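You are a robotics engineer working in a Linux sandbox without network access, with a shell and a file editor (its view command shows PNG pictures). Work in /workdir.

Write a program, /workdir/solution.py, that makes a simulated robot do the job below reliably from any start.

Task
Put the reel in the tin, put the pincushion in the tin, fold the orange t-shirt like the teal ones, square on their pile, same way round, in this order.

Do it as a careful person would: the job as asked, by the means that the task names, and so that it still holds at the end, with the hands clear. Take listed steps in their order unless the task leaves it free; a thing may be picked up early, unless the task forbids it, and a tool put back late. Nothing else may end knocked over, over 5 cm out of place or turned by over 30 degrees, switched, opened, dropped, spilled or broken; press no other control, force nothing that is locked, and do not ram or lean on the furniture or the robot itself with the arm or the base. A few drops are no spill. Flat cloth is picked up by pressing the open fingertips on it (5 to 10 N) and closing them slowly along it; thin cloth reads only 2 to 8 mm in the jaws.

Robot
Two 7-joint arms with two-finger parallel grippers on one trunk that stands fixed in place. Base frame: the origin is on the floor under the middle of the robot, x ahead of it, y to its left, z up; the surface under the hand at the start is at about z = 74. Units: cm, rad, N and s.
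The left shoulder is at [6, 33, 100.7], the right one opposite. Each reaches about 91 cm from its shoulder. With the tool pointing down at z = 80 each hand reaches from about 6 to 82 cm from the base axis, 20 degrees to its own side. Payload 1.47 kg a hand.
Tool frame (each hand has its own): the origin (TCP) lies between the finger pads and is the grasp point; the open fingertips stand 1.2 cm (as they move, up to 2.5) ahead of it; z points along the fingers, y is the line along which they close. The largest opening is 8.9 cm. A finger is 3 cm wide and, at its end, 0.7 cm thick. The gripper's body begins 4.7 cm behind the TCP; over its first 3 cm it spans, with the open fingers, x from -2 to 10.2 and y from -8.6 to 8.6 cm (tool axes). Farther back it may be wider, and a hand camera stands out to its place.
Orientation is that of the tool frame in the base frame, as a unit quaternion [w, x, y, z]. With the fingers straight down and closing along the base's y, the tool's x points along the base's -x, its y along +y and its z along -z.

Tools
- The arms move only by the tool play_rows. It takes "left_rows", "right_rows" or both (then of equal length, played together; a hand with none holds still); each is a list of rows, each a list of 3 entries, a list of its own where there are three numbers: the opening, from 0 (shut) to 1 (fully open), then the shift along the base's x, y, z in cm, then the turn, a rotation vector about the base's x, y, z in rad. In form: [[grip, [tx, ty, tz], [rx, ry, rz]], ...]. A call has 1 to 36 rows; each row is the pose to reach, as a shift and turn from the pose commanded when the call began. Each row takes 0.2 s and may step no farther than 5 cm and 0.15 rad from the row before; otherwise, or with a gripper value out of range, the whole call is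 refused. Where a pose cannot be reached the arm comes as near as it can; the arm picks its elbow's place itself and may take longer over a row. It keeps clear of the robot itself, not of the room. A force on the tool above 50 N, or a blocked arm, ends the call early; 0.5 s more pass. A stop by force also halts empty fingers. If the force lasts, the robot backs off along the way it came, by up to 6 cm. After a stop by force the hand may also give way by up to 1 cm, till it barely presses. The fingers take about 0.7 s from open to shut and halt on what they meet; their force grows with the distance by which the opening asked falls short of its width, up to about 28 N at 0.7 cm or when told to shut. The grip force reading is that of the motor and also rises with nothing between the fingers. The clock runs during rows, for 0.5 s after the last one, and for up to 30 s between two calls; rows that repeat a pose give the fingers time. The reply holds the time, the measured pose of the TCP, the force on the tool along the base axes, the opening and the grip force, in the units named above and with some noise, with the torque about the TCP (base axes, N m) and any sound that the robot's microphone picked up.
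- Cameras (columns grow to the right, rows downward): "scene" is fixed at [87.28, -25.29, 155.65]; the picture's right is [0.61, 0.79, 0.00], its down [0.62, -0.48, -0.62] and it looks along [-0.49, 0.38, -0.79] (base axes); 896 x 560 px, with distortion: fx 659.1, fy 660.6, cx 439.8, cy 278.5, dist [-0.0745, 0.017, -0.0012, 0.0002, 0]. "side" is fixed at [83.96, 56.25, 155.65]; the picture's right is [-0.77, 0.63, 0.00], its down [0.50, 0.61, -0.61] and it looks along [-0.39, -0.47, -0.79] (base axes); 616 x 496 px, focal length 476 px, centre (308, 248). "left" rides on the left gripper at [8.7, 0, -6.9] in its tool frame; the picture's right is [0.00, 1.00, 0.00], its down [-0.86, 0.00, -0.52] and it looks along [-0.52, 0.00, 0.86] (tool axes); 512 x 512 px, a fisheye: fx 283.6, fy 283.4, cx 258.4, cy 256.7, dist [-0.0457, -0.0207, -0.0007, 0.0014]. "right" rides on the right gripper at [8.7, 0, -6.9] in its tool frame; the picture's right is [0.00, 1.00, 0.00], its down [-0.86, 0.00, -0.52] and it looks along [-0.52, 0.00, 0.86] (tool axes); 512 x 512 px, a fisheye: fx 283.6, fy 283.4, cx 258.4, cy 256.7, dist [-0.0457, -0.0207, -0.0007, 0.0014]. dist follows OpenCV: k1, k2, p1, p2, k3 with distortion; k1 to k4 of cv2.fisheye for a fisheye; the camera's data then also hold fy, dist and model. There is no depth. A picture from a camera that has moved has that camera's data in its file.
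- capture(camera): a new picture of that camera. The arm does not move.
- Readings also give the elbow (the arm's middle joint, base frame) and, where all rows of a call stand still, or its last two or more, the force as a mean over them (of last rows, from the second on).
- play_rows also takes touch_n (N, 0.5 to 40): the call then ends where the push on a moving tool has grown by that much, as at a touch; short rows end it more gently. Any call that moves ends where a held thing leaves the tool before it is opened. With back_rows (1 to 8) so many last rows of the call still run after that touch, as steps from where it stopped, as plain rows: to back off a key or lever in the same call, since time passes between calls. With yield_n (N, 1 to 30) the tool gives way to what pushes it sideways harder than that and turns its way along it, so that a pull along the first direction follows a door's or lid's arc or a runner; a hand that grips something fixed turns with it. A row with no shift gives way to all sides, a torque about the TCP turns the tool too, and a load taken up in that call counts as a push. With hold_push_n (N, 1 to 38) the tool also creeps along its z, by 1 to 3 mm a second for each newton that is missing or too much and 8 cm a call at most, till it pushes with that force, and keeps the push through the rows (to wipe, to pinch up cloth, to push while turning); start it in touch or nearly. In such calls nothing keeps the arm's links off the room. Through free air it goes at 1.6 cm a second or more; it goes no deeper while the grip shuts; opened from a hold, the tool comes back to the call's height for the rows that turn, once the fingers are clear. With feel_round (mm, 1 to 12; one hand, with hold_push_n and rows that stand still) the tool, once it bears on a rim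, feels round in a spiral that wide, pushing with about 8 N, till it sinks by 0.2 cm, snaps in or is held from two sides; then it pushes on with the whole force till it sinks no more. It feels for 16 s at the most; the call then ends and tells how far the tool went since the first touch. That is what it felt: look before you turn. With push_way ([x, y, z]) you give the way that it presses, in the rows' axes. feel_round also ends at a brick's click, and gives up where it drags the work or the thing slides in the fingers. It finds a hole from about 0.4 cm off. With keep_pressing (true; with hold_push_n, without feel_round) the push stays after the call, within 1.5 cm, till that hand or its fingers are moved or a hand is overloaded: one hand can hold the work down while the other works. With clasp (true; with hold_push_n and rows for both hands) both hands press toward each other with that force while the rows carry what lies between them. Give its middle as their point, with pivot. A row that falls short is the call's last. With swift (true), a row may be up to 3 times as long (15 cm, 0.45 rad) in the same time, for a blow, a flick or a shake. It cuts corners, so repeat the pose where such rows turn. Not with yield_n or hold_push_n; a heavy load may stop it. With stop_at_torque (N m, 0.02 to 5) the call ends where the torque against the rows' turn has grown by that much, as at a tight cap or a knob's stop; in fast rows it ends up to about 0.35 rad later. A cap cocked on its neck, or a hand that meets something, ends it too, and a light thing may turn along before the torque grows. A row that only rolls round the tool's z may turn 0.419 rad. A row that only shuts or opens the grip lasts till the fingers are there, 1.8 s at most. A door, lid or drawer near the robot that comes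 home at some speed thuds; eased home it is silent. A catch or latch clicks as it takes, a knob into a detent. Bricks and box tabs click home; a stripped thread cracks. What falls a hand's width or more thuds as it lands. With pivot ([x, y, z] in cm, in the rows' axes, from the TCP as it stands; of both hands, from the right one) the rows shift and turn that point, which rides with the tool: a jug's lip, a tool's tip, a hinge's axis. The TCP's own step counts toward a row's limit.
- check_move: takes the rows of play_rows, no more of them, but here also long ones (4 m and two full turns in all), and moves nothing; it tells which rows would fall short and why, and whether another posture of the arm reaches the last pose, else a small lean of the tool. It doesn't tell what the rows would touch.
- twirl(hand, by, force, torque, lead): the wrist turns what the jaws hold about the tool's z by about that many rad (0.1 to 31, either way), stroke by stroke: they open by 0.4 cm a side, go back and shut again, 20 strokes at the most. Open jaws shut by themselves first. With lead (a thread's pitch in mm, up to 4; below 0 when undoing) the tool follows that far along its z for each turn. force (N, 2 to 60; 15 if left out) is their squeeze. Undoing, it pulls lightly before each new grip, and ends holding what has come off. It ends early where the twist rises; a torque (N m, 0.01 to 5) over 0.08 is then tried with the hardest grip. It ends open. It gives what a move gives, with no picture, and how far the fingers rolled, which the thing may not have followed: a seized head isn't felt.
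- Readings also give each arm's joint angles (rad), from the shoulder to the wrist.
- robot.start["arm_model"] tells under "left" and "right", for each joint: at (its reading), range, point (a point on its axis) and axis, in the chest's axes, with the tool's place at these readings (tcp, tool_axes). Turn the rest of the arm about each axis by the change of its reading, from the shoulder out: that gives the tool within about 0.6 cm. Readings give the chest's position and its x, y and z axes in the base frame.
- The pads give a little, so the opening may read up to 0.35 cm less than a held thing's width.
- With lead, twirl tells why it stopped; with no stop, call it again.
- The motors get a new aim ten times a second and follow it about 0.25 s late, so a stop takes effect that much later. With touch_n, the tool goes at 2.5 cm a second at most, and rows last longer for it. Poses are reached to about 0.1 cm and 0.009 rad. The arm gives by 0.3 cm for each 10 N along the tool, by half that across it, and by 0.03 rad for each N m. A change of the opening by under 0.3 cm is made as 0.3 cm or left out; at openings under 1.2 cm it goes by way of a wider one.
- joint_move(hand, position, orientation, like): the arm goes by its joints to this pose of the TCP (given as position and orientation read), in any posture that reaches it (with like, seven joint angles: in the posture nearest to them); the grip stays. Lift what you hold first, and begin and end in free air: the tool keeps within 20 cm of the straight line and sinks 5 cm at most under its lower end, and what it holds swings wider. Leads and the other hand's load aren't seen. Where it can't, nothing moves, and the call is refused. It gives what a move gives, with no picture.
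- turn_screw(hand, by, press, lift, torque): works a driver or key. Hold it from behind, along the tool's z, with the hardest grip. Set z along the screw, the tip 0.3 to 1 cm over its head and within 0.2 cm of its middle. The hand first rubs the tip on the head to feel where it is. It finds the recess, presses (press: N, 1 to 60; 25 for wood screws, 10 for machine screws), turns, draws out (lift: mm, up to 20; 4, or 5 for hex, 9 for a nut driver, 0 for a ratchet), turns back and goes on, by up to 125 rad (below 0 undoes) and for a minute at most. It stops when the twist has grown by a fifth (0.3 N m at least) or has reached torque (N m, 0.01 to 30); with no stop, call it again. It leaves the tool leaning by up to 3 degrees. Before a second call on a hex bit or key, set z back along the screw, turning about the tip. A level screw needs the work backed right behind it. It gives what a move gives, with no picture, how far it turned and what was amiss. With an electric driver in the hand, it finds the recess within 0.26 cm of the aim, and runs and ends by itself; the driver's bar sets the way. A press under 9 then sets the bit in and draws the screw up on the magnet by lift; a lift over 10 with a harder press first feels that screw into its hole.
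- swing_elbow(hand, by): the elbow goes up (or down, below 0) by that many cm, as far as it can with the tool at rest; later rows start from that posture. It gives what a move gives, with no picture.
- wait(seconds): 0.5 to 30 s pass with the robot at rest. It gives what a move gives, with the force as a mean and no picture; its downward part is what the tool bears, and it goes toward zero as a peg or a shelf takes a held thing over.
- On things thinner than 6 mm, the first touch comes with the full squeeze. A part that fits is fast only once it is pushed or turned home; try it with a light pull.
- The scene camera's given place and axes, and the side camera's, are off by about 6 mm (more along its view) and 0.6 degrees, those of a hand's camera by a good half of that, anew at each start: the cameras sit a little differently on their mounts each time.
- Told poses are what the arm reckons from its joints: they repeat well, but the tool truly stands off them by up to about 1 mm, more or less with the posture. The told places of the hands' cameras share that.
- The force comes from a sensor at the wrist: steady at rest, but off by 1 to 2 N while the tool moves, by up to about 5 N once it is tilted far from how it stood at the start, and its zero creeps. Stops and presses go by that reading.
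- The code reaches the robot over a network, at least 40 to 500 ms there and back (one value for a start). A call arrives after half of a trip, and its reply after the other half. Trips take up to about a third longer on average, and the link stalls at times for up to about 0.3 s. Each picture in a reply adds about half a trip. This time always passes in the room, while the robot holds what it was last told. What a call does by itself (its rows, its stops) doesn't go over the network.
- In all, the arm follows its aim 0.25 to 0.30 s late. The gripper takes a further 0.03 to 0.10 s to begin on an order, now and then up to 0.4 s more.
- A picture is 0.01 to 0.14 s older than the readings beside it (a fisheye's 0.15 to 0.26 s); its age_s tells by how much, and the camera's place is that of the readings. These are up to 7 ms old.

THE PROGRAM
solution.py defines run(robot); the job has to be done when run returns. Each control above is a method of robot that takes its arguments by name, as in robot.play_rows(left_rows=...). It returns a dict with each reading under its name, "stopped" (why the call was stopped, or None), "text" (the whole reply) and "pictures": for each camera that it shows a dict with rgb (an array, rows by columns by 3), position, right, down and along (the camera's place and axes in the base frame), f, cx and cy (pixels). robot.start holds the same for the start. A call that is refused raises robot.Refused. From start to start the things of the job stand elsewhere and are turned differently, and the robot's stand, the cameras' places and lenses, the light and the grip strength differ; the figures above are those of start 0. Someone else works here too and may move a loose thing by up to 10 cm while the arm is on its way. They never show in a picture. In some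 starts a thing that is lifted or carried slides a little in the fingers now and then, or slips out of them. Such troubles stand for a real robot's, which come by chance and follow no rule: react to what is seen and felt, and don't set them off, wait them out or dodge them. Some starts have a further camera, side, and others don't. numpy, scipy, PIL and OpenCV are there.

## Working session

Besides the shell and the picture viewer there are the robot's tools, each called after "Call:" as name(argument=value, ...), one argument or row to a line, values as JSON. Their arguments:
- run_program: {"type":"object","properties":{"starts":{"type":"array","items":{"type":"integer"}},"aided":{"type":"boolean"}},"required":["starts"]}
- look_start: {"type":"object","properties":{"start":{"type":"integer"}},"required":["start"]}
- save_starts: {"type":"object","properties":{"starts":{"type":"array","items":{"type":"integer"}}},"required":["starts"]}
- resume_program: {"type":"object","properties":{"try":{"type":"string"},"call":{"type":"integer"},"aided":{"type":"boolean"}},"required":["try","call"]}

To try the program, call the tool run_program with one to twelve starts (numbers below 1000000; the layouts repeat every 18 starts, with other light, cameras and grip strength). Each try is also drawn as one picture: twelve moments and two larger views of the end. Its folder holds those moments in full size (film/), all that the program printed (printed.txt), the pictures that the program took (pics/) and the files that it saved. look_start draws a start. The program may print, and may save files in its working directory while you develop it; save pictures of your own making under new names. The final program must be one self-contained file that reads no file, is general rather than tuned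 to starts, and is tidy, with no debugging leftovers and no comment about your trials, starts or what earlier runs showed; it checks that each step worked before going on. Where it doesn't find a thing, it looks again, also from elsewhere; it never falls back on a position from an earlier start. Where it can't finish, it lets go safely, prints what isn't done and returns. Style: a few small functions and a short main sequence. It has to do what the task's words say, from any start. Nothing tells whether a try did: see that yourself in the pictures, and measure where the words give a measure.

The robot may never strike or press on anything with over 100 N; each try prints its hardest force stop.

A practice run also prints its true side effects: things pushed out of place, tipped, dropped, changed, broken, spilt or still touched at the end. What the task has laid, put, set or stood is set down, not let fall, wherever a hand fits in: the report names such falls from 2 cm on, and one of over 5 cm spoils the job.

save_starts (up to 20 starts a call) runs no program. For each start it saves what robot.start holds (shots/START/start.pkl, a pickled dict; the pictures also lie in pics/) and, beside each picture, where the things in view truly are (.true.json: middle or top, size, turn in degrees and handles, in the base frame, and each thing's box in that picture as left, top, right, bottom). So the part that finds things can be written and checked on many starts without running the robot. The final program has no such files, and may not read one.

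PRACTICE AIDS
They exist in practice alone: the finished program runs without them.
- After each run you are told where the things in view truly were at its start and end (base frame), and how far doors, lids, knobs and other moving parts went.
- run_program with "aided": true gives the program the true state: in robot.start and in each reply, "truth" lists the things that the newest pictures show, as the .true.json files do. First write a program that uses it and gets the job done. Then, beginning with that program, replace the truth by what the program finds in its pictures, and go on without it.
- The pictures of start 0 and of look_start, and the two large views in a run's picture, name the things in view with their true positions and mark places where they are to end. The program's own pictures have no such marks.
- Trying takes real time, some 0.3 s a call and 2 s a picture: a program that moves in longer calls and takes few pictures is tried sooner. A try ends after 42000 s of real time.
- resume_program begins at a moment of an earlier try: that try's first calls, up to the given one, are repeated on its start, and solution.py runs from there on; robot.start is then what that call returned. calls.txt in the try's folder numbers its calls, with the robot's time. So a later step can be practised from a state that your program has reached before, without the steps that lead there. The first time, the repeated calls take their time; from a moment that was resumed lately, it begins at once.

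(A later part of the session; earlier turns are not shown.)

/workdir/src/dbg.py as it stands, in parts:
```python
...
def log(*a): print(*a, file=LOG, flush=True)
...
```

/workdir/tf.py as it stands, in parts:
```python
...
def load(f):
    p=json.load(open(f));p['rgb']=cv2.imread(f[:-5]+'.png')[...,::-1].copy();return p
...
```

Call:
run_program(
  starts=[4,22,40,58,76,94,112,130,148,166,184,202],
  aided=true,
)

```text
start 4: the program ran to its end; ended at 58 s after 22 calls; force stops 0; side effects: none; picture: runs/028_start4/film.png
truly, at the start (base frame, cm): reel middle [71.8, -35.7, 75.5], turned 11.0 degrees; mending tin top [74.6, -16.7, 74.4], turned -87.0 degrees; pincushion middle [41.1, -47.3, 75.6], turned 77.0 degrees; orange t-shirt middle [57.5, -54.3, 76.6], its own corners (two of the hem, then the upper outer ends) [[58.1, -56.2, 74.1], [60.6, -50.0, 74.1], [62.1, -46.0, 74.5], [55.6, -64.1, 74.1]], the middle of its top edge [66.7, -47.4, 74.1], 24% lying open; folded teal t-shirt middle [46.5, -79.6, 77.1], turned -160.0 degrees; folded teal t-shirt middle [46.4, -80.4, 75.0], turned -162.0 degrees; tin middle [74.6, -16.7, 75.7], turned -87.0 degrees
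truly, at the end (base frame, cm): reel middle [71.8, -35.7, 75.5], turned 11.0 degrees; mending tin top [74.6, -16.7, 74.4], turned -87.0 degrees; pincushion middle [41.1, -47.3, 75.6], turned 77.0 degrees; orange t-shirt middle [57.5, -54.3, 76.6], its own corners (two of the hem, then the upper outer ends) [[58.1, -56.2, 74.1], [60.6, -50.0, 74.1], [62.1, -46.0, 74.5], [55.6, -64.1, 74.1]], the middle of its top edge [66.7, -47.4, 74.1], 24% lying open; tin middle [74.6, -16.7, 75.7], turned -87.0 degrees
'lr' 23 h46: pull 47.0 elbows ['[16.8,13.2,120.1]', '[20.2,-38.5,126.3]'] h39: pull 48.9 elbows ['[19.1,13.8,119.3]', '[22.8,-39.8,124.3]']

start 22: the program ran to its end; ended at 58 s after 18 calls; force stops 0; side effects: none; picture: runs/028_start22/film.png
truly, at the start (base frame, cm): reel middle [71.8, -35.7, 75.5], turned 11.0 degrees; mending tin top [74.6, -16.7, 74.4], turned -87.0 degrees; pincushion middle [41.1, -47.3, 75.6], turned 77.0 degrees; orange t-shirt middle [57.5, -54.3, 76.6], its own corners (two of the hem, then the upper outer ends) [[58.1, -56.2, 74.1], [60.6, -50.0, 74.1], [62.1, -46.0, 74.5], [55.6, -64.1, 74.1]], the middle of its top edge [66.7, -47.4, 74.1], 24% lying open; tin middle [74.6, -16.7, 75.7], turned -87.0 degrees
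truly, at the end (base frame, cm): reel middle [71.8, -35.7, 75.5], turned 11.0 degrees; mending tin top [74.6, -16.7, 74.4], turned -87.0 degrees; pincushion middle [41.1, -47.3, 75.6], turned 77.0 degrees; orange t-shirt middle [57.5, -54.3, 76.6], its own corners (two of the hem, then the upper outer ends) [[58.1, -56.2, 74.1], [60.6, -50.0, 74.1], [62.1, -46.0, 74.5], [55.6, -64.1, 74.1]], the middle of its top edge [66.7, -47.4, 74.1], 24% lying open; tin middle [74.6, -16.7, 75.7], turned -87.0 degrees
'' 26 h46: pull 45.6 elbows ['[17.9,13.9,120.2]', '[19.7,-38.5,126.5]'] h39: pull 48.2 elbows ['[18.0,11.2,117.0]', '[22.3,-39.8,124.6]']

start 40: the program ran to its end; ended at 63 s after 22 calls; force stops 0; side effects: none; picture: runs/028_start40/film.png
truly, at the start (base frame, cm): reel middle [71.8, -35.7, 75.5], turned 11.0 degrees; mending tin top [74.6, -16.7, 74.4], turned -87.0 degrees; pincushion middle [41.1, -47.3, 75.6], turned 77.0 degrees; orange t-shirt middle [57.5, -54.3, 76.6], its own corners (two of the hem, then the upper outer ends) [[58.1, -56.2, 74.1], [60.6, -50.0, 74.1], [62.1, -46.0, 74.5], [55.6, -64.1, 74.1]], the middle of its top edge [66.7, -47.4, 74.1], 24% lying open; tin middle [74.6, -16.7, 75.7], turned -87.0 degrees
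truly, at the end (base frame, cm): reel middle [71.8, -35.7, 75.5], turned 11.0 degrees; mending tin top [74.6, -16.7, 74.4], turned -87.0 degrees; pincushion middle [41.1, -47.3, 75.6], turned 77.0 degrees; orange t-shirt middle [57.5, -54.3, 76.6], its own corners (two of the hem, then the upper outer ends) [[58.1, -56.2, 74.1], [60.6, -50.0, 74.1], [62.1, -46.0, 74.5], [55.6, -64.1, 74.1]], the middle of its top edge [66.7, -47.4, 74.1], 24% lying open; tin middle [74.6, -16.7, 75.7], turned -87.0 degrees
'out' 23 h46: pull 51.4 elbows ['[17.7,13.6,120.0]', '[21.4,-36.9,125.9]'] h39: pull 52.4 elbows ['[19.0,13.6,119.2]', '[24.1,-38.0,123.8]']

start 58: the program ran to its end; ended at 54 s after 18 calls; force stops 0; side effects: none; picture: runs/028_start58/film.png
truly, at the start (base frame, cm): reel middle [71.8, -35.7, 75.5], turned 11.0 degrees; mending tin top [74.6, -16.7, 74.4], turned -87.0 degrees; pincushion middle [41.1, -47.3, 75.6], turned 77.0 degrees; orange t-shirt middle [57.5, -54.3, 76.6], its own corners (two of the hem, then the upper outer ends) [[58.1, -56.2, 74.1], [60.6, -50.0, 74.1], [62.1, -46.0, 74.5], [55.6, -64.1, 74.1]], the middle of its top edge [66.7, -47.4, 74.1], 24% lying open; tin middle [74.6, -16.7, 75.7], turned -87.0 degrees
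truly, at the end (base frame, cm): reel middle [71.8, -35.7, 75.5], turned 11.0 degrees; mending tin top [74.6, -16.7, 74.4], turned -87.0 degrees; pincushion middle [41.1, -47.3, 75.6], turned 77.0 degrees; orange t-shirt middle [57.5, -54.3, 76.6], its own corners (two of the hem, then the upper outer ends) [[58.1, -56.2, 74.1], [60.6, -50.0, 74.1], [62.1, -46.0, 74.5], [55.6, -64.1, 74.1]], the middle of its top edge [66.7, -47.4, 74.1], 24% lying open; tin middle [74.6, -16.7, 75.7], turned -87.0 degrees
'' 21 h46: pull 52.5 elbows ['[18.2,15.5,121.5]', '[19.0,-37.9,127.0]'] h39: pull 45.8 elbows ['[18.5,14.7,120.6]', '[21.6,-38.8,125.4]']

start 76: the program ran to its end; ended at 63 s after 20 calls; force stops 0; side effects: none; picture: runs/028_start76/film.png
truly, at the start (base frame, cm): reel middle [71.8, -35.7, 75.5], turned 11.0 degrees; mending tin top [74.6, -16.7, 74.4], turned -87.0 degrees; pincushion middle [41.1, -47.3, 75.6], turned 77.0 degrees; orange t-shirt middle [57.5, -54.3, 76.6], its own corners (two of the hem, then the upper outer ends) [[58.1, -56.2, 74.1], [60.6, -50.0, 74.1], [62.1, -46.0, 74.5], [55.6, -64.1, 74.1]], the middle of its top edge [66.7, -47.4, 74.1], 24% lying open; tin middle [74.6, -16.7, 75.7], turned -87.0 degrees; folded teal t-shirt middle [46.5, -79.6, 77.1], turned -160.0 degrees
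truly, at the end (base frame, cm): reel middle [71.8, -35.7, 75.5], turned 11.0 degrees; mending tin top [74.6, -16.7, 74.4], turned -87.0 degrees; pincushion middle [41.1, -47.3, 75.6], turned 77.0 degrees; orange t-shirt middle [57.5, -54.3, 76.6], its own corners (two of the hem, then the upper outer ends) [[58.1, -56.2, 74.1], [60.6, -50.0, 74.1], [62.1, -46.0, 74.5], [55.6, -64.1, 74.1]], the middle of its top edge [66.7, -47.4, 74.1], 24% lying open; tin middle [74.6, -16.7, 75.7], turned -87.0 degrees
'L' 23 h46: pull 46.4 elbows ['[16.7,13.2,120.1]', '[19.8,-38.4,126.5]'] h39: pull 48.6 elbows ['[17.9,13.3,119.5]', '[22.6,-39.8,124.4]']

start 94: the program ran to its end; ended at 57 s after 20 calls; force stops 0; side effects: none; picture: runs/028_start94/film.png
truly, at the start (base frame, cm): reel middle [71.8, -35.7, 75.5], turned 11.0 degrees; mending tin top [74.6, -16.7, 74.4], turned -87.0 degrees; pincushion middle [41.1, -47.3, 75.6], turned 77.0 degrees; orange t-shirt middle [57.5, -54.3, 76.6], its own corners (two of the hem, then the upper outer ends) [[58.1, -56.2, 74.1], [60.6, -50.0, 74.1], [62.1, -46.0, 74.5], [55.6, -64.1, 74.1]], the middle of its top edge [66.7, -47.4, 74.1], 24% lying open; folded teal t-shirt middle [46.5, -79.6, 77.1], turned -160.0 degrees; folded teal t-shirt middle [46.4, -80.4, 75.0], turned -162.0 degrees; tin middle [74.6, -16.7, 75.7], turned -87.0 degrees
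truly, at the end (base frame, cm): reel middle [71.8, -35.7, 75.5], turned 11.0 degrees; mending tin top [74.6, -16.7, 74.4], turned -87.0 degrees; pincushion middle [41.1, -47.3, 75.6], turned 77.0 degrees; orange t-shirt middle [57.5, -54.3, 76.6], its own corners (two of the hem, then the upper outer ends) [[58.1, -56.2, 74.1], [60.6, -50.0, 74.1], [62.1, -46.0, 74.5], [55.6, -64.1, 74.1]], the middle of its top edge [66.7, -47.4, 74.1], 24% lying open; tin middle [74.6, -16.7, 75.7], turned -87.0 degrees
'R' 26 h46: pull 45.7 elbows ['[18.1,13.9,120.1]', '[19.8,-38.5,126.5]'] h39: pull 47.0 elbows ['[18.4,11.3,117.0]', '[22.5,-39.8,124.5]']

start 112: the program ran to its end; ended at 60 s after 22 calls; force stops 0; side effects: none; picture: runs/028_start112/film.png
truly, at the start (base frame, cm): reel middle [71.8, -35.7, 75.5], turned 11.0 degrees; mending tin top [74.6, -16.7, 74.4], turned -87.0 degrees; pincushion middle [41.1, -47.3, 75.6], turned 77.0 degrees; orange t-shirt middle [57.5, -54.3, 76.6], its own corners (two of the hem, then the upper outer ends) [[58.1, -56.2, 74.1], [60.6, -50.0, 74.1], [62.1, -46.0, 74.5], [55.6, -64.1, 74.1]], the middle of its top edge [66.7, -47.4, 74.1], 24% lying open; tin middle [74.6, -16.7, 75.7], turned -87.0 degrees; folded teal t-shirt middle [46.5, -79.6, 77.1], turned -160.0 degrees
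truly, at the end (base frame, cm): reel middle [71.8, -35.7, 75.5], turned 11.0 degrees; mending tin top [74.6, -16.7, 74.4], turned -87.0 degrees; pincushion middle [41.1, -47.3, 75.6], turned 77.0 degrees; orange t-shirt middle [57.5, -54.3, 76.6], its own corners (two of the hem, then the upper outer ends) [[58.1, -56.2, 74.1], [60.6, -50.0, 74.1], [62.1, -46.0, 74.5], [55.6, -64.1, 74.1]], the middle of its top edge [66.7, -47.4, 74.1], 24% lying open; tin middle [74.6, -16.7, 75.7], turned -87.0 degrees
'lr' 26 h46: pull 45.6 elbows ['[17.4,13.7,120.3]', '[19.7,-38.4,126.6]'] h39: pull 48.1 elbows ['[18.4,11.4,117.0]', '[22.6,-39.8,124.5]']

start 130: the program ran to its end; ended at 61 s after 22 calls; force stops 0; side effects: none; picture: runs/028_start130/film.png
truly, at the start (base frame, cm): reel middle [71.8, -35.7, 75.5], turned 11.0 degrees; mending tin top [74.6, -16.7, 74.4], turned -87.0 degrees; pincushion middle [41.1, -47.3, 75.6], turned 77.0 degrees; orange t-shirt middle [57.5, -54.3, 76.6], its own corners (two of the hem, then the upper outer ends) [[58.1, -56.2, 74.1], [60.6, -50.0, 74.1], [62.1, -46.0, 74.5], [55.6, -64.1, 74.1]], the middle of its top edge [66.7, -47.4, 74.1], 24% lying open; tin middle [74.6, -16.7, 75.7], turned -87.0 degrees; folded teal t-shirt middle [46.5, -79.6, 77.1], turned -160.0 degrees; folded teal t-shirt middle [46.4, -80.4, 75.0], turned -162.0 degrees
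truly, at the end (base frame, cm): reel middle [71.8, -35.7, 75.5], turned 11.0 degrees; mending tin top [74.6, -16.7, 74.4], turned -87.0 degrees; pincushion middle [41.1, -47.3, 75.6], turned 77.0 degrees; orange t-shirt middle [57.5, -54.3, 76.6], its own corners (two of the hem, then the upper outer ends) [[58.1, -56.2, 74.1], [60.6, -50.0, 74.1], [62.1, -46.0, 74.5], [55.6, -64.1, 74.1]], the middle of its top edge [66.7, -47.4, 74.1], 24% lying open; tin middle [74.6, -16.7, 75.7], turned -87.0 degrees
'LR' 23 h46: pull 47.1 elbows ['[16.9,13.3,120.1]', '[20.0,-38.6,126.4]'] h39: pull 48.7 elbows ['[17.8,13.3,119.6]', '[22.7,-39.6,124.5]']

start 148: the program ran to its end; ended at 63 s after 22 calls; force stops 0; side effects: none; picture: runs/028_start148/film.png
truly, at the start (base frame, cm): reel middle [71.8, -35.7, 75.5], turned 11.0 degrees; mending tin top [74.6, -16.7, 74.4], turned -87.0 degrees; pincushion middle [41.1, -47.3, 75.6], turned 77.0 degrees; orange t-shirt middle [57.5, -54.3, 76.6], its own corners (two of the hem, then the upper outer ends) [[58.1, -56.2, 74.1], [60.6, -50.0, 74.1], [62.1, -46.0, 74.5], [55.6, -64.1, 74.1]], the middle of its top edge [66.7, -47.4, 74.1], 24% lying open; tin middle [74.6, -16.7, 75.7], turned -87.0 degrees; folded teal t-shirt middle [46.5, -79.6, 77.1], turned -160.0 degrees
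truly, at the end (base frame, cm): reel middle [71.8, -35.7, 75.5], turned 11.0 degrees; mending tin top [74.6, -16.7, 74.4], turned -87.0 degrees; pincushion middle [41.1, -47.3, 75.6], turned 77.0 degrees; orange t-shirt middle [57.5, -54.3, 76.6], its own corners (two of the hem, then the upper outer ends) [[58.1, -56.2, 74.1], [60.6, -50.0, 74.1], [62.1, -46.0, 74.5], [55.6, -64.1, 74.1]], the middle of its top edge [66.7, -47.4, 74.1], 24% lying open; tin middle [74.6, -16.7, 75.7], turned -87.0 degrees
'lr' 21 h46: pull 52.4 elbows ['[17.6,15.4,121.7]', '[18.7,-37.8,127.2]'] h39: pull 48.3 elbows ['[16.1,13.8,121.1]', '[21.7,-39.1,125.3]']

start 166: the program ran to its end; ended at 60 s after 20 calls; force stops 0; side effects: none; picture: runs/028_start166/film.png
truly, at the start (base frame, cm): reel middle [71.8, -35.7, 75.5], turned 11.0 degrees; mending tin top [74.6, -16.7, 74.4], turned -87.0 degrees; pincushion middle [41.1, -47.3, 75.6], turned 77.0 degrees; orange t-shirt middle [57.5, -54.3, 76.6], its own corners (two of the hem, then the upper outer ends) [[58.1, -56.2, 74.1], [60.6, -50.0, 74.1], [62.1, -46.0, 74.5], [55.6, -64.1, 74.1]], the middle of its top edge [66.7, -47.4, 74.1], 24% lying open; tin middle [74.6, -16.7, 75.7], turned -87.0 degrees; folded teal t-shirt middle [46.5, -79.6, 77.1], turned -160.0 degrees; folded teal t-shirt middle [46.4, -80.4, 75.0], turned -162.0 degrees
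truly, at the end (base frame, cm): reel middle [71.8, -35.7, 75.5], turned 11.0 degrees; mending tin top [74.6, -16.7, 74.4], turned -87.0 degrees; pincushion middle [41.1, -47.3, 75.6], turned 77.0 degrees; orange t-shirt middle [57.5, -54.3, 76.6], its own corners (two of the hem, then the upper outer ends) [[58.1, -56.2, 74.1], [60.6, -50.0, 74.1], [62.1, -46.0, 74.5], [55.6, -64.1, 74.1]], the middle of its top edge [66.7, -47.4, 74.1], 24% lying open; tin middle [74.6, -16.7, 75.7], turned -87.0 degrees
'r' 23 h46: pull 47.0 elbows ['[17.9,13.6,119.9]', '[19.9,-38.5,126.5]'] h39: pull 48.7 elbows ['[19.1,13.8,119.3]', '[22.7,-39.8,124.4]']

start 184: the program ran to its end; ended at 57 s after 20 calls; force stops 0; side effects: none; picture: runs/028_start184/film.png
truly, at the start (base frame, cm): reel middle [71.8, -35.7, 75.5], turned 11.0 degrees; mending tin top [74.6, -16.7, 74.4], turned -87.0 degrees; pincushion middle [41.1, -47.3, 75.6], turned 77.0 degrees; orange t-shirt middle [57.5, -54.3, 76.6], its own corners (two of the hem, then the upper outer ends) [[58.1, -56.2, 74.1], [60.6, -50.0, 74.1], [62.1, -46.0, 74.5], [55.6, -64.1, 74.1]], the middle of its top edge [66.7, -47.4, 74.1], 24% lying open; folded teal t-shirt middle [46.5, -79.6, 77.1], turned -160.0 degrees; folded teal t-shirt middle [46.4, -80.4, 75.0], turned -162.0 degrees; tin middle [74.6, -16.7, 75.7], turned -87.0 degrees
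truly, at the end (base frame, cm): reel middle [71.8, -35.7, 75.5], turned 11.0 degrees; mending tin top [74.6, -16.7, 74.4], turned -87.0 degrees; pincushion middle [41.1, -47.3, 75.6], turned 77.0 degrees; orange t-shirt middle [57.5, -54.3, 76.6], its own corners (two of the hem, then the upper outer ends) [[58.1, -56.2, 74.1], [60.6, -50.0, 74.1], [62.1, -46.0, 74.5], [55.6, -64.1, 74.1]], the middle of its top edge [66.7, -47.4, 74.1], 24% lying open; tin middle [74.6, -16.7, 75.7], turned -87.0 degrees
'R' 23 h46: pull 46.3 elbows ['[17.8,13.6,119.9]', '[20.1,-38.5,126.3]'] h39: pull 48.7 elbows ['[19.3,13.9,119.3]', '[22.7,-39.7,124.4]']

start 202: the program ran to its end; ended at 59 s after 18 calls; force stops 0; side effects: none; picture: runs/028_start202/film.png
truly, at the start (base frame, cm): reel middle [71.7, -35.8, 75.5], turned 11.0 degrees; mending tin top [74.5, -16.7, 74.4], turned -87.0 degrees; pincushion middle [41.1, -47.3, 75.6], turned 77.0 degrees; orange t-shirt middle [57.5, -54.4, 76.6], its own corners (two of the hem, then the upper outer ends) [[58.0, -56.2, 74.1], [60.6, -50.0, 74.1], [62.1, -46.1, 74.5], [55.6, -64.1, 74.1]], the middle of its top edge [66.6, -47.4, 74.1], 24% lying open; folded teal t-shirt middle [46.5, -79.6, 77.1], turned -160.0 degrees; folded teal t-shirt middle [46.4, -80.4, 75.0], turned -162.0 degrees
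truly, at the end (base frame, cm): reel middle [71.7, -35.8, 75.5], turned 11.0 degrees; mending tin top [74.5, -16.7, 74.4], turned -87.0 degrees; pincushion middle [41.1, -47.3, 75.6], turned 77.0 degrees; orange t-shirt middle [57.5, -54.4, 76.6], its own corners (two of the hem, then the upper outer ends) [[58.0, -56.2, 74.1], [60.6, -50.0, 74.1], [62.1, -46.1, 74.5], [55.6, -64.1, 74.1]], the middle of its top edge [66.6, -47.4, 74.1], 24% lying open; tin middle [74.5, -16.7, 75.7], turned -87.0 degrees
'' 23 h46: pull 47.3 elbows ['[17.8,13.7,120.0]', '[20.0,-38.5,126.4]'] h39: pull 48.7 elbows ['[19.0,13.8,119.3]', '[22.9,-39.8,124.3]']
```

```bash
cd /workdir && grep -v 'joint' runs/028_start40/log.txt | cut -c1-330 | head -40; echo; grep -A1 TEXT runs/028_start202/log.txt | grep TEXT | cut -c1-400; echo; grep -B3 -A3 -m3 'TEXT' runs/026_start202/log.txt | cut -c1-360 | tail -22
```

```text
M unwind t0
M unwound t7 ['[0.1,-0.5,0.0,2.3,0.0,0.9,-0.0]', '[0.1,-0.5,0.0,2.3,0.0,0.9,-0.0]']
#5 play_ 23 ['_exp:1723', 'run:1738'] t=16.9 r=44 L[41.8,-42.1,121.4] F[-0.6,0.2,-0.1] o=8.88 e=14 q=[1.0,0.7,0.1,1.1,-0.5,-0.0,2.4] R[61.4,-61.9,122.6] F[0.1,0.2,-0.1] o=8.88 e=-39 q=[-0.3,0.4,-0.3,1.0,0.1,1.4,-1.4]
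#6 swing 0 ['_exp:1725', 'run:1738'] t=17.8 r=47 R[61.3,-61.9,122.6] F[0.1,0.2,0.1] o=8.88 e=-39 q=[-0.3,0.4,-0.3,1.0,0.1,1.4,-1.4]
   TEXT ['right hand out of reach, approached as far as the arm can: row 1']
#7 swing 0 ['_exp:1726', 'run:1738'] t=19.1 r=51 R[61.3,-61.9,122.6] F[-0.1,-0.1,0.2] o=8.88 e=-37 q=[-0.0,0.4,-0.8,1.0,0.4,1.5,-1.4]
#8 play_ 1 ['_exp:1727', 'run:1738'] t=20.0 r=53 L[41.9,-42.1,121.4] F[-0.5,0.1,0.5] o=8.88 e=14 q=[1.0,0.7,0.1,1.1,-0.5,-0.0,2.4] R[61.3,-62.0,122.6] F[-0.1,-0.1,0.2] o=8.88 e=-37 q=[-0.0,0.4,-0.8,1.0,0.4,1.5,-1.4]
#9 play_ 16 ['_exp:1729', 'run:1738'] t=26.2 r=70 L[29.4,-46.9,121.3] F[-0.7,-0.1,0.4] o=8.88 e=12 q=[1.1,0.7,0.2,1.1,-0.5,-0.0,2.5] R[50.4,-73.6,122.5] F[0.1,0.0,-0.1] o=8.88 e=-44 q=[-1.0,0.3,0.3,1.0,-0.1,1.5,-1.5]
#10 play_ 8 ['_exp:1732', 'run:1738'] t=29.4 r=77 L[55.4,-28.4,116.4] F[-0.2,-0.1,0.3] o=8.88 e=19 q=[0.6,0.6,0.4,1.1,-0.4,0.6,1.9] R[74.6,-47.7,116.6] F[0.3,-0.1,0.0] o=8.88 e=-40 q=[-0.5,0.5,0.5,1.1,-0.3,1.1,-0.9]
M unwind t29
M unwound t35 ['[0.1,-0.5,-0.0,2.3,-0.0,0.9,0.0]', '[0.1,-0.5,0.0,2.3,0.0,0.9,-0.0]']
#15 play_ 23 ['_exp:1723', 'run:1738'] t=46.5 r=116 L[41.9,-42.2,121.4] F[-0.4,-0.2,0.2] o=8.88 e=14 q=[1.0,0.7,0.2,1.1,-0.6,-0.0,2.4] R[61.2,-62.0,122.6] F[-0.1,0.0,0.3] o=8.88 e=-39 q=[-0.3,0.4,-0.3,1.0,0.1,1.4,-1.4]
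#16 swing 0 ['_exp:1725', 'run:1738'] t=47.5 r=119 R[61.2,-62.2,122.6] F[0.2,0.2,0.2] o=8.88 e=-39 q=[-0.3,0.4,-0.3,1.0,0.1,1.4,-1.4]
   TEXT ['right hand out of reach, approached as far as the arm can: row 1']
#17 swing 0 ['_exp:1726', 'run:1738'] t=48.8 r=122 R[61.2,-62.1,122.6] F[0.1,0.0,0.2] o=8.88 e=-37 q=[-0.0,0.4,-0.8,1.0,0.4,1.5,-1.4]
#18 play_ 2 ['_exp:1727', 'run:1738'] t=50.6 r=126 L[41.9,-42.4,114.9] F[-0.4,-0.3,0.4] o=8.88 e=14 q=[0.9,0.7,0.3,1.1,-0.5,0.2,2.3] R[61.6,-62.3,115.5] F[-0.1,0.0,0.1] o=8.88 e=-38 q=[-0.1,0.5,-0.7,0.9,0.4,1.6,-1.5]
#19 play_ 16 ['_exp:1729', 'run:1738'] t=55.5 r=137 L[29.9,-48.8,114.7] F[-0.3,0.9,1.3] o=8.88 e=9 q=[1.3,0.8,-0.2,1.1,-0.6,-0.3,2.8] R[50.8,-73.8,115.5] F[0.0,-0.1,0.3] o=8.88 e=-45 q=[-0.7,0.5,-0.0,0.9,0.0,1.6,-1.6]
#20 play_ 8 ['_exp:1732', 'run:1738'] t=57.7 r=143 L[55.2,-28.6,115.8] F[-0.9,0.0,0.1] o=8.88 e=19 q=[0.6,0.6,0.4,1.1,-0.4,0.6,1.9] R[74.6,-47.7,116.6] F[-0.1,-0.2,0.2] o=8.88 e=-37 q=[-0.3,0.4,0.1,1.1,-0.1,1.1,-1.0]
M unwind t58
M unwound t63 ['[0.1,-0.5,0.0,2.3,-0.0,0.9,0.0]', '[0.1,-0.5,0.0,2.3,0.0,0.9,0.0]']

   TEXT ['left hand out of reach, approached as far as the arm can: row 11 (row 11: the arm would meet the other arm; short by 0.8 cm and 0.07 rad)']
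   TEXT ['left hand out of reach, approached as far as the arm can: row 12 (row 12: the arm would meet the other arm; short by 0.8 cm and 0.052 rad)']

#20 play_ 2 ['set_down:677', 'put_in_tin:722'] t=36.0 r=103 R[72.5,-17.0,80.7] F[0.2,0.4,-0.2] o=2.55 e=-27 q=[0.2,0.9,0.0,1.1,-0.0,1.1,0.2]
#21 play_ 4 ['set_down:678', 'put_in_tin:722'] t=38.6 r=109 R[72.6,-16.8,77.2] F[0.4,0.5,0.4] o=2.55 e=-27 q=[0.2,1.0,0.0,1.1,-0.0,1.0,0.2]
   TEXT ["stopped in row 4 (right hand): the force on the tool changed by as much as was asked; the commanded pose now lies on the row's line, as far along as the tool got"]
#22 play_ 8 ['set_down:679', 'put_in_tin:722'] t=42.3 r=118 R[72.5,-16.9,87.0] F[-0.1,0.3,-0.3] o=4.44 e=-27 q=[0.2,0.9,0.0,1.0,-0.0,1.2,0.2]
#23 play_ 1 ['set_down:680', 'put_in_tin:722'] t=43.7 r=121 R[72.5,-16.9,87.0] F[-0.1,0.2,-0.3] o=8.89 e=-27 q=[0.2,0.9,0.0,1.0,-0.0,1.2,0.2]
#24 play_ 3 ['find:609', 'put_in_tin:701'] t=45.1 r=124 R[67.9,-18.5,95.8] F[-0.5,0.7,-0.6] o=8.89 e=-30 q=[0.2,0.5,0.1,1.5,-0.0,1.1,0.0]
--
#42 play_ 4 ['set_down:675', 'put_in_tin:722'] t=70.5 r=199 R[78.2,-16.4,85.5] F[-0.4,0.1,-0.9] o=4.11 e=-27 q=[0.2,1.0,0.0,0.9,-0.1,1.1,0.2]
#43 play_ 2 ['set_down:677', 'put_in_tin:722'] t=72.4 r=206 R[78.1,-16.4,80.9] F[0.0,0.2,-1.1] o=4.11 e=-27 q=[0.2,1.0,0.0,1.0,-0.1,1.0,0.2]
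#44 play_ 4 ['set_down:678', 'put_in_tin:722'] t=74.8 r=217 R[78.1,-16.5,78.0] F[-0.2,-0.3,0.1] o=4.11 e=-27 q=[0.2,1.1,0.0,1.0,-0.1,0.9,0.2]
   TEXT ["stopped in row 4 (right hand): the force on the tool changed by as much as was asked; the commanded pose now lies on the row's line, as far along as the tool got"]
#45 play_ 7 ['set_down:679', 'put_in_tin:722'] t=77.2 r=222 R[78.1,-16.6,87.4] F[0.4,0.0,-1.0] o=5.63 e=-27 q=[0.2,1.0,0.0,0.9,-0.1,1.1,0.2]
#46 play_ 1 ['set_down:680', 'put_in_tin:722'] t=78.6 r=224 R[78.1,-16.5,87.5] F[0.0,0.0,-0.4] o=8.89 e=-27 q=[0.2,1.0,0.0,0.9,-0.1,1.1,0.2]
#47 play_ 3 ['find:609', 'put_in_tin:701'] t=80.2 r=228 R[68.0,-18.4,96.0] F[-0.3,0.0,-0.2] o=8.89 e=-29 q=[0.2,0.5,0.1,1.5,-0.0,1.1,0.0]
--
M grip True [0.2, 0.24]
#100 play_ 28 ['lay_by_hem:1234', 'lay_out:1284'] t=205.9 r=2903 L[37.0,-44.6,120.5] F[1.4,-1.0,-4.2] o=0.2 e=12 q=[1.1,0.7,-0.0,1.1,-0.6,-0.2,2.6] R[57.3,-66.0,122.1] F[-1.2,0.8,-0.3] o=0.24 e=-38 q=[-0.1,0.4,-0.6,1.0,0.2,1.5,-1.5]
#101 play_ 18 ['lay_by_hem:1235', 'lay_out:1284'] t=207.6 r=2968 L[37.5,-45.3,115.8] F[1.9,0.2,-4.5] o=0.2 e=12 q=[1.0,0.8,0.2,1.1,-0.6,-0.0,2.5] R[57.8,-66.4,115.5] F[-1.3,0.4,-0.7] o=0.24 e=-40 q=[-0.3,0.5,-0.5,0.9,0.3,1.6,-1.5]
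   TEXT ['left hand out of reach, approached as far as the arm can: row 2 (row 2: the arm would meet the other arm; short by 1.1 cm and 0.035 rad)']
#102 play_ 3 ['let_go:1039', 'put_down:1545'] t=209.3 r=3037 L[37.4,-45.3,116.0] F[0.4,0.0,-2.9] o=3.17 e=12 q=[1.0,0.8,0.2,1.1,-0.6,-0.0,2.5]
   TEXT ['left hand out of reach, approached as far as the arm can: row 1 (row 1: the arm would meet the other arm; short by 1.2 cm and 0.0 rad)']
#103 play_ 24 ['put_down:1548', 'leave_laid:1171'] t=214.9 r=3234 L[37.0,35.9,120.0] F[-0.1,0.5,-0.8] o=8.89 e=35 q=[0.1,-0.5,-0.1,1.8,-0.1,1.8,0.1] R[67.8,-39.2,118.0] F[-0.6,-0.3,-0.5] o=0.24 e=-32 q=[0.2,0.4,-0.5,1.0,0.2,1.5,-0.2]
```

```bash
cd /workdir && python3 - <<'E'
import glob,re,collections
c=collections.Counter();ex=[]
for f in sorted(glob.glob('runs/02[0-6]_start*/log.txt')):
    for l in open(f):
        if l.startswith('#') and 'play' in l:
            for m in re.finditer(r'o=([\d.]+)',l):
                v=float(m.group(1))
                if v<.3:
                    c[round(v,2)]+=1
                    if .04<=v<.135: ex.append((f.split('/')[1],v,l.split(']')[0][:70]))
print(sorted(c.items()))
for e in ex[:60]: print(e)
E
grep -h '^M see.* orange 1.2' runs/02[346]_start*/log.txt | awk '{print $3,$6,$7,$8,$9}' | wc -l; ls runs | cut -c1-3 | uniq -c | tail -12
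```

```text
[(0.0, 8), (0.07, 1), (0.13, 1), (0.14, 2), (0.15, 1), (0.16, 13), (0.17, 1), (0.18, 2), (0.19, 7), (0.2, 46), (0.21, 8), (0.23, 34), (0.24, 74), (0.25, 51), (0.26, 2), (0.27, 12), (0.28, 59), (0.29, 39)]
('026_start130', 0.07, "#97 play_ 4 ['pinch:1025', 'lay_by_hem:1225'")
('026_start177', 0.13, "#155 play_ 27 ['open_by_sleeves:1196', 'lay_out:1272'")
63
     12 014
      4 015
     12 016
     12 017
     12 018
     12 019
     12 023
     12 024
     12 025
     12 026
     12 027
     12 028
```

```bash
cd /workdir && for d in runs/023_start* runs/024_start* runs/026_start{148,184,112,164,162}; do [ -f $d/log.txt ] || continue; echo "$(basename $d) L$(( ${d##*start} % 18 )) $(grep '^M side' $d/log.txt | cut -c8- | tr '\n' ' ' | cut -c1-120) | $(grep '^M strip' $d/log.txt | tail -1 | awk '{print $7,$8}') | $(grep '^M see' $d/log.txt | grep ' orange ' | tail -1 | awk '{print $9}')"; done
```

```text
023_start74 L2 [30.5,-21.6] [30.5,0.7] [30.0,19.0] [30.0,1.9] [6.0,-16.1] [3.0,-3.0] [5.6,13.4] [3.0,3.8]  | [6.8,8.2,9.5,9.3,9.3] [8.0,8.4,8.8,9.1,9.0] | [20.6,18.1]
023_start77 L5 [31.5,-19.9] [31.5,-1.0] [33.5,19.7] [33.5,1.2] [5.8,-13.6] [3.0,-3.6] [6.3,14.2] [3.0,3.0]  | [7.7,8.3,9.2,8.8,8.9] [8.3,8.5,8.6,8.6,8.5] | [22.3,18.4]
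023_start78 L6 [30.0,-21.6] [30.0,0.7] [30.0,22.2] [30.0,-1.3] [5.6,-14.4] [3.0,-3.0] [8.0,13.2] [3.0,4.0]  | [8.0,8.5,9.0,8.6,8.5] [8.5,7.9,8.7,8.7,8.9] | [21.3,18.0]
023_start79 L7 [31.0,-23.9] [31.0,3.0] [32.5,22.9] [32.5,-2.0] [7.1,14.2] [3.0,3.0] [1.6,-11.9] [1.6,-5.0]  | [8.2,8.8,9.0,9.1,9.1] [8.1,8.8,9.1,9.0,9.0] | [23.2,19.6]
023_start80 L8 [30.0,-18.9] [30.0,-2.0] [35.5,20.8] [35.5,0.1] [6.7,-14.3] [3.0,-3.0] [6.3,15.4] [3.0,3.0]  | [8.7,9.1,9.5,9.6,9.6] [8.9,9.3,9.2,9.0,9.6] | [22.0,19.8]
023_start81 L9 [30.0,-22.5] [30.0,1.6] [32.0,23.2] [32.0,-2.3] [6.7,-14.1] [3.0,-3.1] [5.9,14.1] [3.0,3.1] [2.5,-11.4] [2.5,-5.0]  | [6.5,8.3,9.2,9.3,9.4] [7.3,8.7,9.1,8.9,9.0] | [22.1,18.9]
023_start82 L10 [32.0,-23.6] [32.0,2.7] [33.0,19.4] [33.0,1.5] [4.8,-14.0] [3.0,-3.2] [5.8,14.3] [3.0,3.0]  | [6.3,7.9,9.3,9.3,9.0] [8.0,8.7,8.9,8.6,8.4] | [22.3,19.4]
023_start84 L12 [32.0,-22.5] [32.0,1.6] [32.5,25.0] [32.5,-4.1] [6.1,-14.7] [3.0,-3.0] [6.1,14.3] [3.0,3.0] [2.4,-11.4] [2.4,-5.0]  | [6.8,8.1,8.9,9.2,9.0] [7.0,7.7,8.7,9.2,9.6] | [20.9,18.9]
023_start86 L14 [31.0,-23.9] [31.0,3.0] [32.5,25.1] [32.5,-4.2] [6.2,-14.5] [3.0,-3.0] [6.0,14.3] [3.0,3.0]  | [7.7,8.5,9.1,9.2,9.2] [8.1,8.5,9.0,9.0,9.2] | [24.1,19.7]
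023_start87 L15 [30.0,-19.3] [30.0,-1.6] [33.5,19.7] [33.5,1.2] [5.9,-14.3] [3.0,-3.0] [7.1,14.9] [3.0,3.0]  | [7.8,8.5,9.4,9.0,9.0] [8.8,9.1,8.8,8.6,8.7] | [22.6,18.7]
023_start88 L16 [31.5,-24.0] [31.5,3.1] [30.0,20.3] [30.0,0.6] [6.3,-13.3] [3.0,-3.9] [6.0,13.2] [3.0,4.0]  | [7.9,8.7,8.6,8.8,8.8] [8.5,9.1,8.9,8.4,8.0] | [21.7,18.8]
023_start89 L17 [32.0,-23.8] [32.0,2.9] [30.0,20.2] [30.0,0.7] [6.2,-15.4] [3.0,-3.0] [7.3,14.0] [3.0,3.2]  | [8.0,8.4,8.7,8.7,8.7] [8.6,9.0,8.8,8.2,8.1] | [22.8,18.5]
024_start101 L11 [30.0,-21.1] [30.0,0.2] [30.0,20.5] [30.0,0.4] [5.4,-14.5] [3.0,-2.6] [8.5,14.0] [3.0,2.6]  | [8.0,8.7,8.9,8.8,8.6] [7.8,8.1,8.5,8.9,9.0] | [22.5,18.5]
024_start105 L15 [30.5,-19.2] [30.5,-1.7] [36.0,20.6] [36.0,0.3] [5.9,-13.8] [3.0,-2.7] [6.2,16.0] [3.0,2.6]  | [7.9,7.8,9.6,9.7,9.9] [8.7,9.2,9.2,8.7,9.4] | [21.8,19.0]
024_start106 L16 [31.5,-24.1] [31.5,3.2] [32.5,25.1] [32.5,-4.2] [6.2,-13.8] [3.0,-2.7] [7.2,14.2] [3.0,2.6]  | [7.7,8.3,8.8,8.9,8.8] [8.1,8.5,8.6,8.8,8.5] | [22.7,18.2]
024_start110 L2 [31.5,-18.1] [31.5,-2.8] [31.5,21.0] [31.5,-0.1] [7.7,-15.2] [3.0,-2.6] [8.6,14.5] [3.0,2.6] [0.1,-9.7] [0.1,-4.6]  | [5.6,6.3,8.7,9.6,9.5] [6.1,7.7,8.6,8.8,9.2] | [21.9,19.9]
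024_start72 L0 [31.0,-22.6] [31.0,1.7] [32.5,25.2] [32.5,-4.3] [6.8,-14.2] [3.0,-2.6] [7.0,14.8] [3.0,2.6]  | [7.7,7.4,8.7,9.0,9.3] [8.4,8.6,8.7,8.5,8.4] | [22.3,18.2]
024_start75 L3 [32.0,-24.6] [32.0,3.7] [32.0,25.4] [32.0,-4.5] [6.7,13.8] [3.0,2.7]  | [8.4,8.9,9.2,9.1,9.0] [9.4,9.3,8.8,8.5,8.0] | [23.2,18.7]
024_start76 L4  |  | 
024_start83 L11 [30.0,-21.1] [30.0,0.2] [30.0,19.5] [30.0,1.4] [5.0,-14.1] [3.0,-2.6] [7.9,15.5] [3.0,2.6]  | [8.0,8.8,9.2,8.8,8.7] [8.3,8.5,8.5,8.9,9.2] | [22.6,19.0]
024_start85 L13 [32.0,-24.7] [32.0,3.8] [32.5,21.8] [32.5,-0.9] [6.0,-14.6] [3.0,-2.6] [7.0,14.4] [3.0,2.6]  | [8.1,8.5,9.0,9.1,9.0] [8.6,9.0,8.9,8.6,8.7] | [22.7,19.1]
024_start92 L2 [31.5,-24.2] [31.5,3.3] [30.0,20.9] [30.0,0.0] [3.5,-11.4] [3.0,-4.6]  | [9.4,9.6,9.0,8.5,8.1] [7.2,8.2,9.7,9.7,9.2] | [21.6,19.6]
024_start94 L4  |  | 
024_start98 L8 [30.0,-18.9] [30.0,-2.0] [35.5,20.7] [35.5,0.2] [6.2,-14.6] [3.0,-2.6] [6.2,14.6] [3.0,2.6]  | [8.0,8.7,9.4,9.2,9.1] [8.8,8.9,8.8,9.0,8.9] | [21.1,18.9]
026_start148 L4 [29.5,-20.0] [29.5,-0.9] [30.0,18.8] [30.0,2.1] [6.7,-14.9] [5.8,-2.6] [7.4,14.1] [5.8,2.6]  | [6.3,8.3,9.0,8.5,8.3] [7.2,8.0,8.5,9.1,9.2] | [21.9,17.7]
026_start184 L4 [30.0,-19.8] [30.0,-1.1] [30.0,21.4] [30.0,-0.5] [7.8,-14.6] [5.6,-2.6] [7.5,13.5] [5.6,3.0]  | [6.8,8.8,9.3,8.9,8.6] [7.5,7.4,8.5,9.2,9.5] | [21.5,18.6]
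026_start112 L4 [30.0,-18.8] [30.0,-2.1] [30.5,20.7] [30.5,0.2] [7.7,-16.3] [5.0,-2.6] [5.5,14.0] [5.0,2.6]  | [7.6,9.2,9.8,9.4,8.7] [7.9,9.0,9.2,9.0,9.4] | [22.3,17.9]
026_start164 L2 [30.0,-20.7] [30.0,-0.2] [30.0,19.3] [30.0,1.6] [5.8,-12.7] [3.0,-3.8] [7.6,14.7] [3.0,2.6]  | [8.2,9.1,9.3,8.8,8.4] [8.6,8.6,8.8,9.0,9.2] | [23.0,19.5]
026_start162 L0  |  | 
```

```bash
cd /workdir && python3 fin.py view/a.png 025 $(ls -d runs/025_start* | sed 's/.*start//' | sort -n | tr '\n' ' ')
```

```text
(no output)
```

View /workdir/view/a.png

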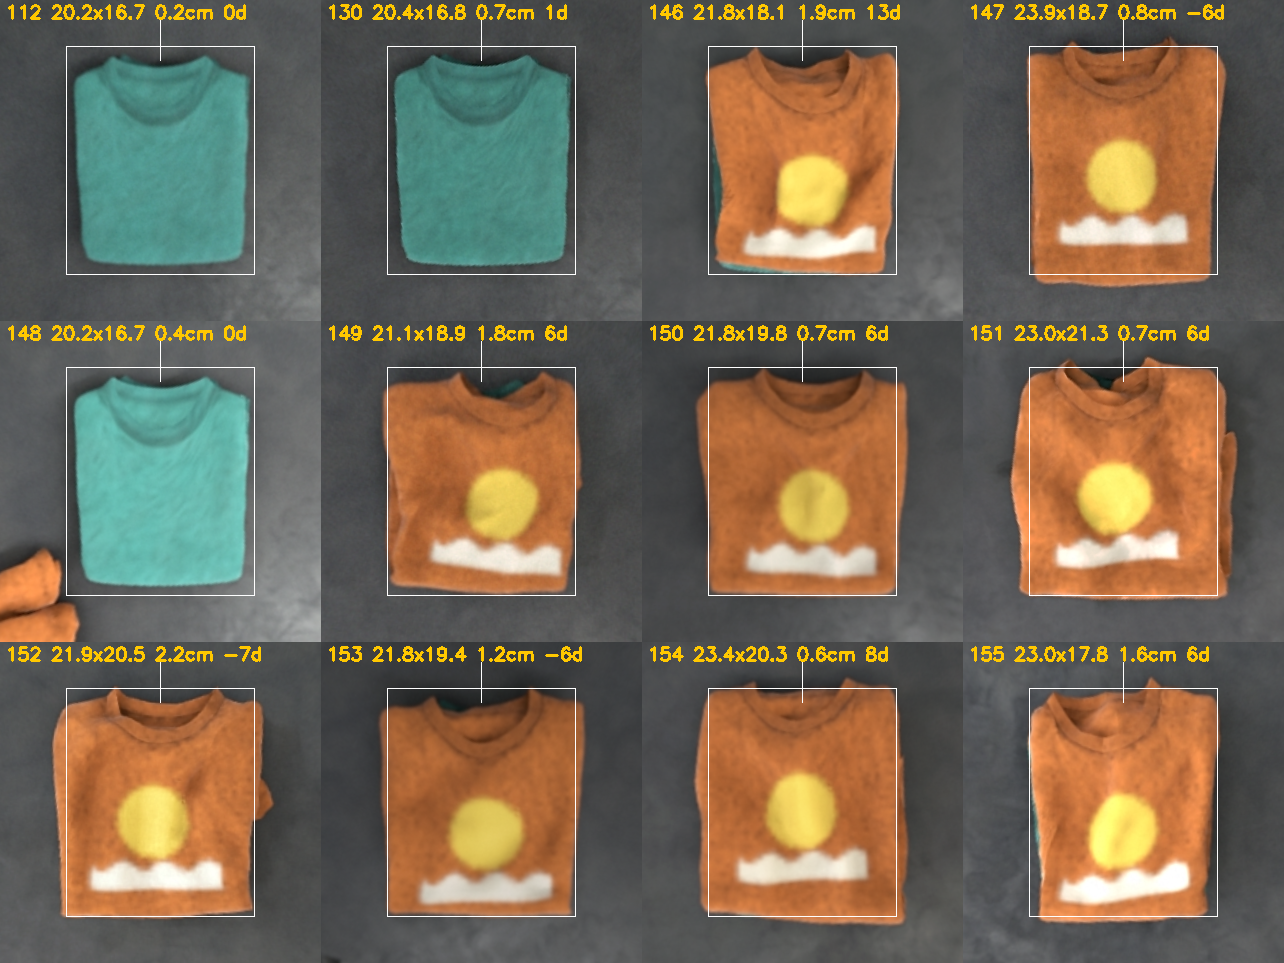

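```bash
cd /workdir && python3 - <<'E'
import json,glob
for t in json.load(open(glob.glob('shots/0/pics/*scene.true.json')[0]))['things']:
    if 'shirt' in t['name']: print({k:v for k,v in t.items() if k!='box'})
for d in sorted(glob.glob('runs/026_start*')+glob.glob('runs/019_start*')):
    fs=sorted(glob.glob(d+'/c*.json'))
    for f in fs[::-1]:
        T=json.load(open(f)).get('truth')
        if T: print(d, {k:T.get(k) for k in ('size','yaw','top_z','lies_open')}); break
E
grep -h '^M see.* teal 4.2' runs/023_start*/log.txt | awk '{print $9}' | head -30 | tr '\n' ' '; echo; grep -h '^M misfit' runs/02[346]_start*/log.txt; grep -h '^M see.*teal+orange' runs/02[346]_start*/log.txt | awk '{print $9}' | tr '\n' ' '
```

```text
{'name': 'orange t-shirt', 'centre': [64.8, -6.5, 76.6], 'corners': [[55.0, -0.1, 74.5], [56.6, -12.4, 77.1], [71.8, -18.1, 74.7], [71.0, 3.1, 74.8]], 'top_z': 81.3, 'own_corners': [[66.3, -7.7, 74.1], [64.6, -1.2, 74.1], [63.5, 2.9, 74.5], [69.1, -15.4, 74.1]], 'lies_open': 0.24, 'neck': [67.9, 4.5, 74.1]}
runs/019_start54 {'size': None, 'yaw': None, 'top_z': 81.4, 'lies_open': 0.29}
runs/019_start55 {'size': None, 'yaw': None, 'top_z': 81.4, 'lies_open': 0.29}
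runs/019_start56 {'size': None, 'yaw': None, 'top_z': 81.9, 'lies_open': 0.27}
runs/019_start57 {'size': None, 'yaw': None, 'top_z': 81.9, 'lies_open': 0.3}
runs/019_start58 {'size': None, 'yaw': None, 'top_z': 81.7, 'lies_open': 0.27}
runs/019_start59 {'size': None, 'yaw': None, 'top_z': 82.0, 'lies_open': 0.26}
runs/019_start61 {'size': None, 'yaw': None, 'top_z': 81.5, 'lies_open': 0.29}
runs/019_start62 {'size': None, 'yaw': None, 'top_z': 81.3, 'lies_open': 0.24}
runs/019_start64 {'size': None, 'yaw': None, 'top_z': 81.7, 'lies_open': 0.3}
runs/019_start65 {'size': None, 'yaw': None, 'top_z': 81.6, 'lies_open': 0.28}
runs/019_start67 {'size': None, 'yaw': None, 'top_z': 82.0, 'lies_open': 0.29}
runs/019_start69 {'size': None, 'yaw': None, 'top_z': 81.5, 'lies_open': 0.31}
runs/026_start112 {'size': None, 'yaw': None, 'top_z': 81.8, 'lies_open': 0.28}
runs/026_start130 {'size': None, 'yaw': None, 'top_z': 6.2, 'lies_open': 0.34}
runs/026_start148 {'size': None, 'yaw': None, 'top_z': 81.7, 'lies_open': 0.26}
runs/026_start162 {'size': None, 'yaw': None, 'top_z': 76.9, 'lies_open': 0.96}
runs/026_start164 {'size': None, 'yaw': None, 'top_z': 81.4, 'lies_open': 0.3}
runs/026_start166 {'size': None, 'yaw': None, 'top_z': 131.6, 'lies_open': 0.1}
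runs/026_start167 {'size': None, 'yaw': None, 'top_z': 77.9, 'lies_open': 0.48}
runs/026_start169 {'size': None, 'yaw': None, 'top_z': 78.8, 'lies_open': 0.38}
runs/026_start177 {'size': None, 'yaw': None, 'top_z': 130.8, 'lies_open': 0.13}
runs/026_start184 {'size': None, 'yaw': None, 'top_z': 81.3, 'lies_open': 0.27}
runs/026_start202 {'size': None, 'yaw': None, 'top_z': 130.6, 'lies_open': 0.09}
runs/026_start220 {'size': None, 'yaw': None, 'top_z': 77.4, 'lies_open': 0.26}
[21.4,17.7] [21.4,17.7] [21.6,17.9] [21.1,17.4] [21.1,17.4] [21.2,17.4] [20.7,17.0] [20.7,17.1] [20.5,17.0] [21.0,17.4] [21.1,17.4] [20.9,17.4] [20.9,17.3] [21.0,17.3] [21.0,17.5] [21.1,17.5] [21.2,17.6] [21.0,17.4] [21.0,17.4] [20.8,17.2] [20.7,17.2] [20.8,17.2] [21.0,17.4] [21.0,17.3] [20.9,17.2] [21.0,17.3] [21.0,17.4] [20.7,17.1] [20.7,17.1] [20.7,17.1] 
M misfit 0.7 [0.1,-0.7] [-0.2,-0.3]
M misfit 0.7 [-0.5,-0.7] [0.4,0.2]
M misfit 0.8 [-0.1,-0.2] [0.8,0.8]
M misfit 2.5 [-0.8,-2.5] [1.3,0.3]
M misfit 1.9 [-0.5,-0.5] [0.8,1.9]
M misfit 1.3 [-0.5,-1.3] [0.7,0.6]
M misfit 2.1 [-0.3,-2.1] [1.0,0.0]
M misfit 1.0 [0.8,-1.0] [0.8,0.8]
M misfit 1.9 [-1.9,-1.6] [1.6,1.6]
M misfit 1.3 [-0.5,-1.3] [1.3,0.3]
M misfit 0.9 [-0.9,-0.9] [-0.4,0.6]
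M misfit 1.6 [-0.9,-0.9] [1.6,1.0]
M misfit 0.9 [-0.7,-0.3] [0.8,0.9]
M misfit 1.5 [-1.5,-0.4] [-0.4,1.4]
M misfit 1.3 [-0.8,-0.1] [1.3,1.0]
M misfit 2.2 [-0.5,-2.2] [0.5,1.0]
M misfit 1.3 [-0.7,-1.3] [1.1,0.2]
M misfit 1.8 [-1.8,-1.7] [1.4,0.3]
M misfit 1.7 [-1.3,-0.0] [1.0,1.7]
M misfit 1.4 [-0.5,-1.4] [1.3,0.6]
M misfit 1.2 [-0.9,-1.2] [-0.5,1.0]
M misfit 1.1 [-0.2,-1.1] [0.2,0.8]
M misfit 1.3 [-0.3,0.0] [1.3,0.3]
M misfit 1.0 [-0.3,0.4] [1.0,0.9]
M misfit 1.6 [-1.5,-1.6] [0.8,0.9]
M misfit 1.2 [-0.1,-1.2] [0.3,0.2]
```

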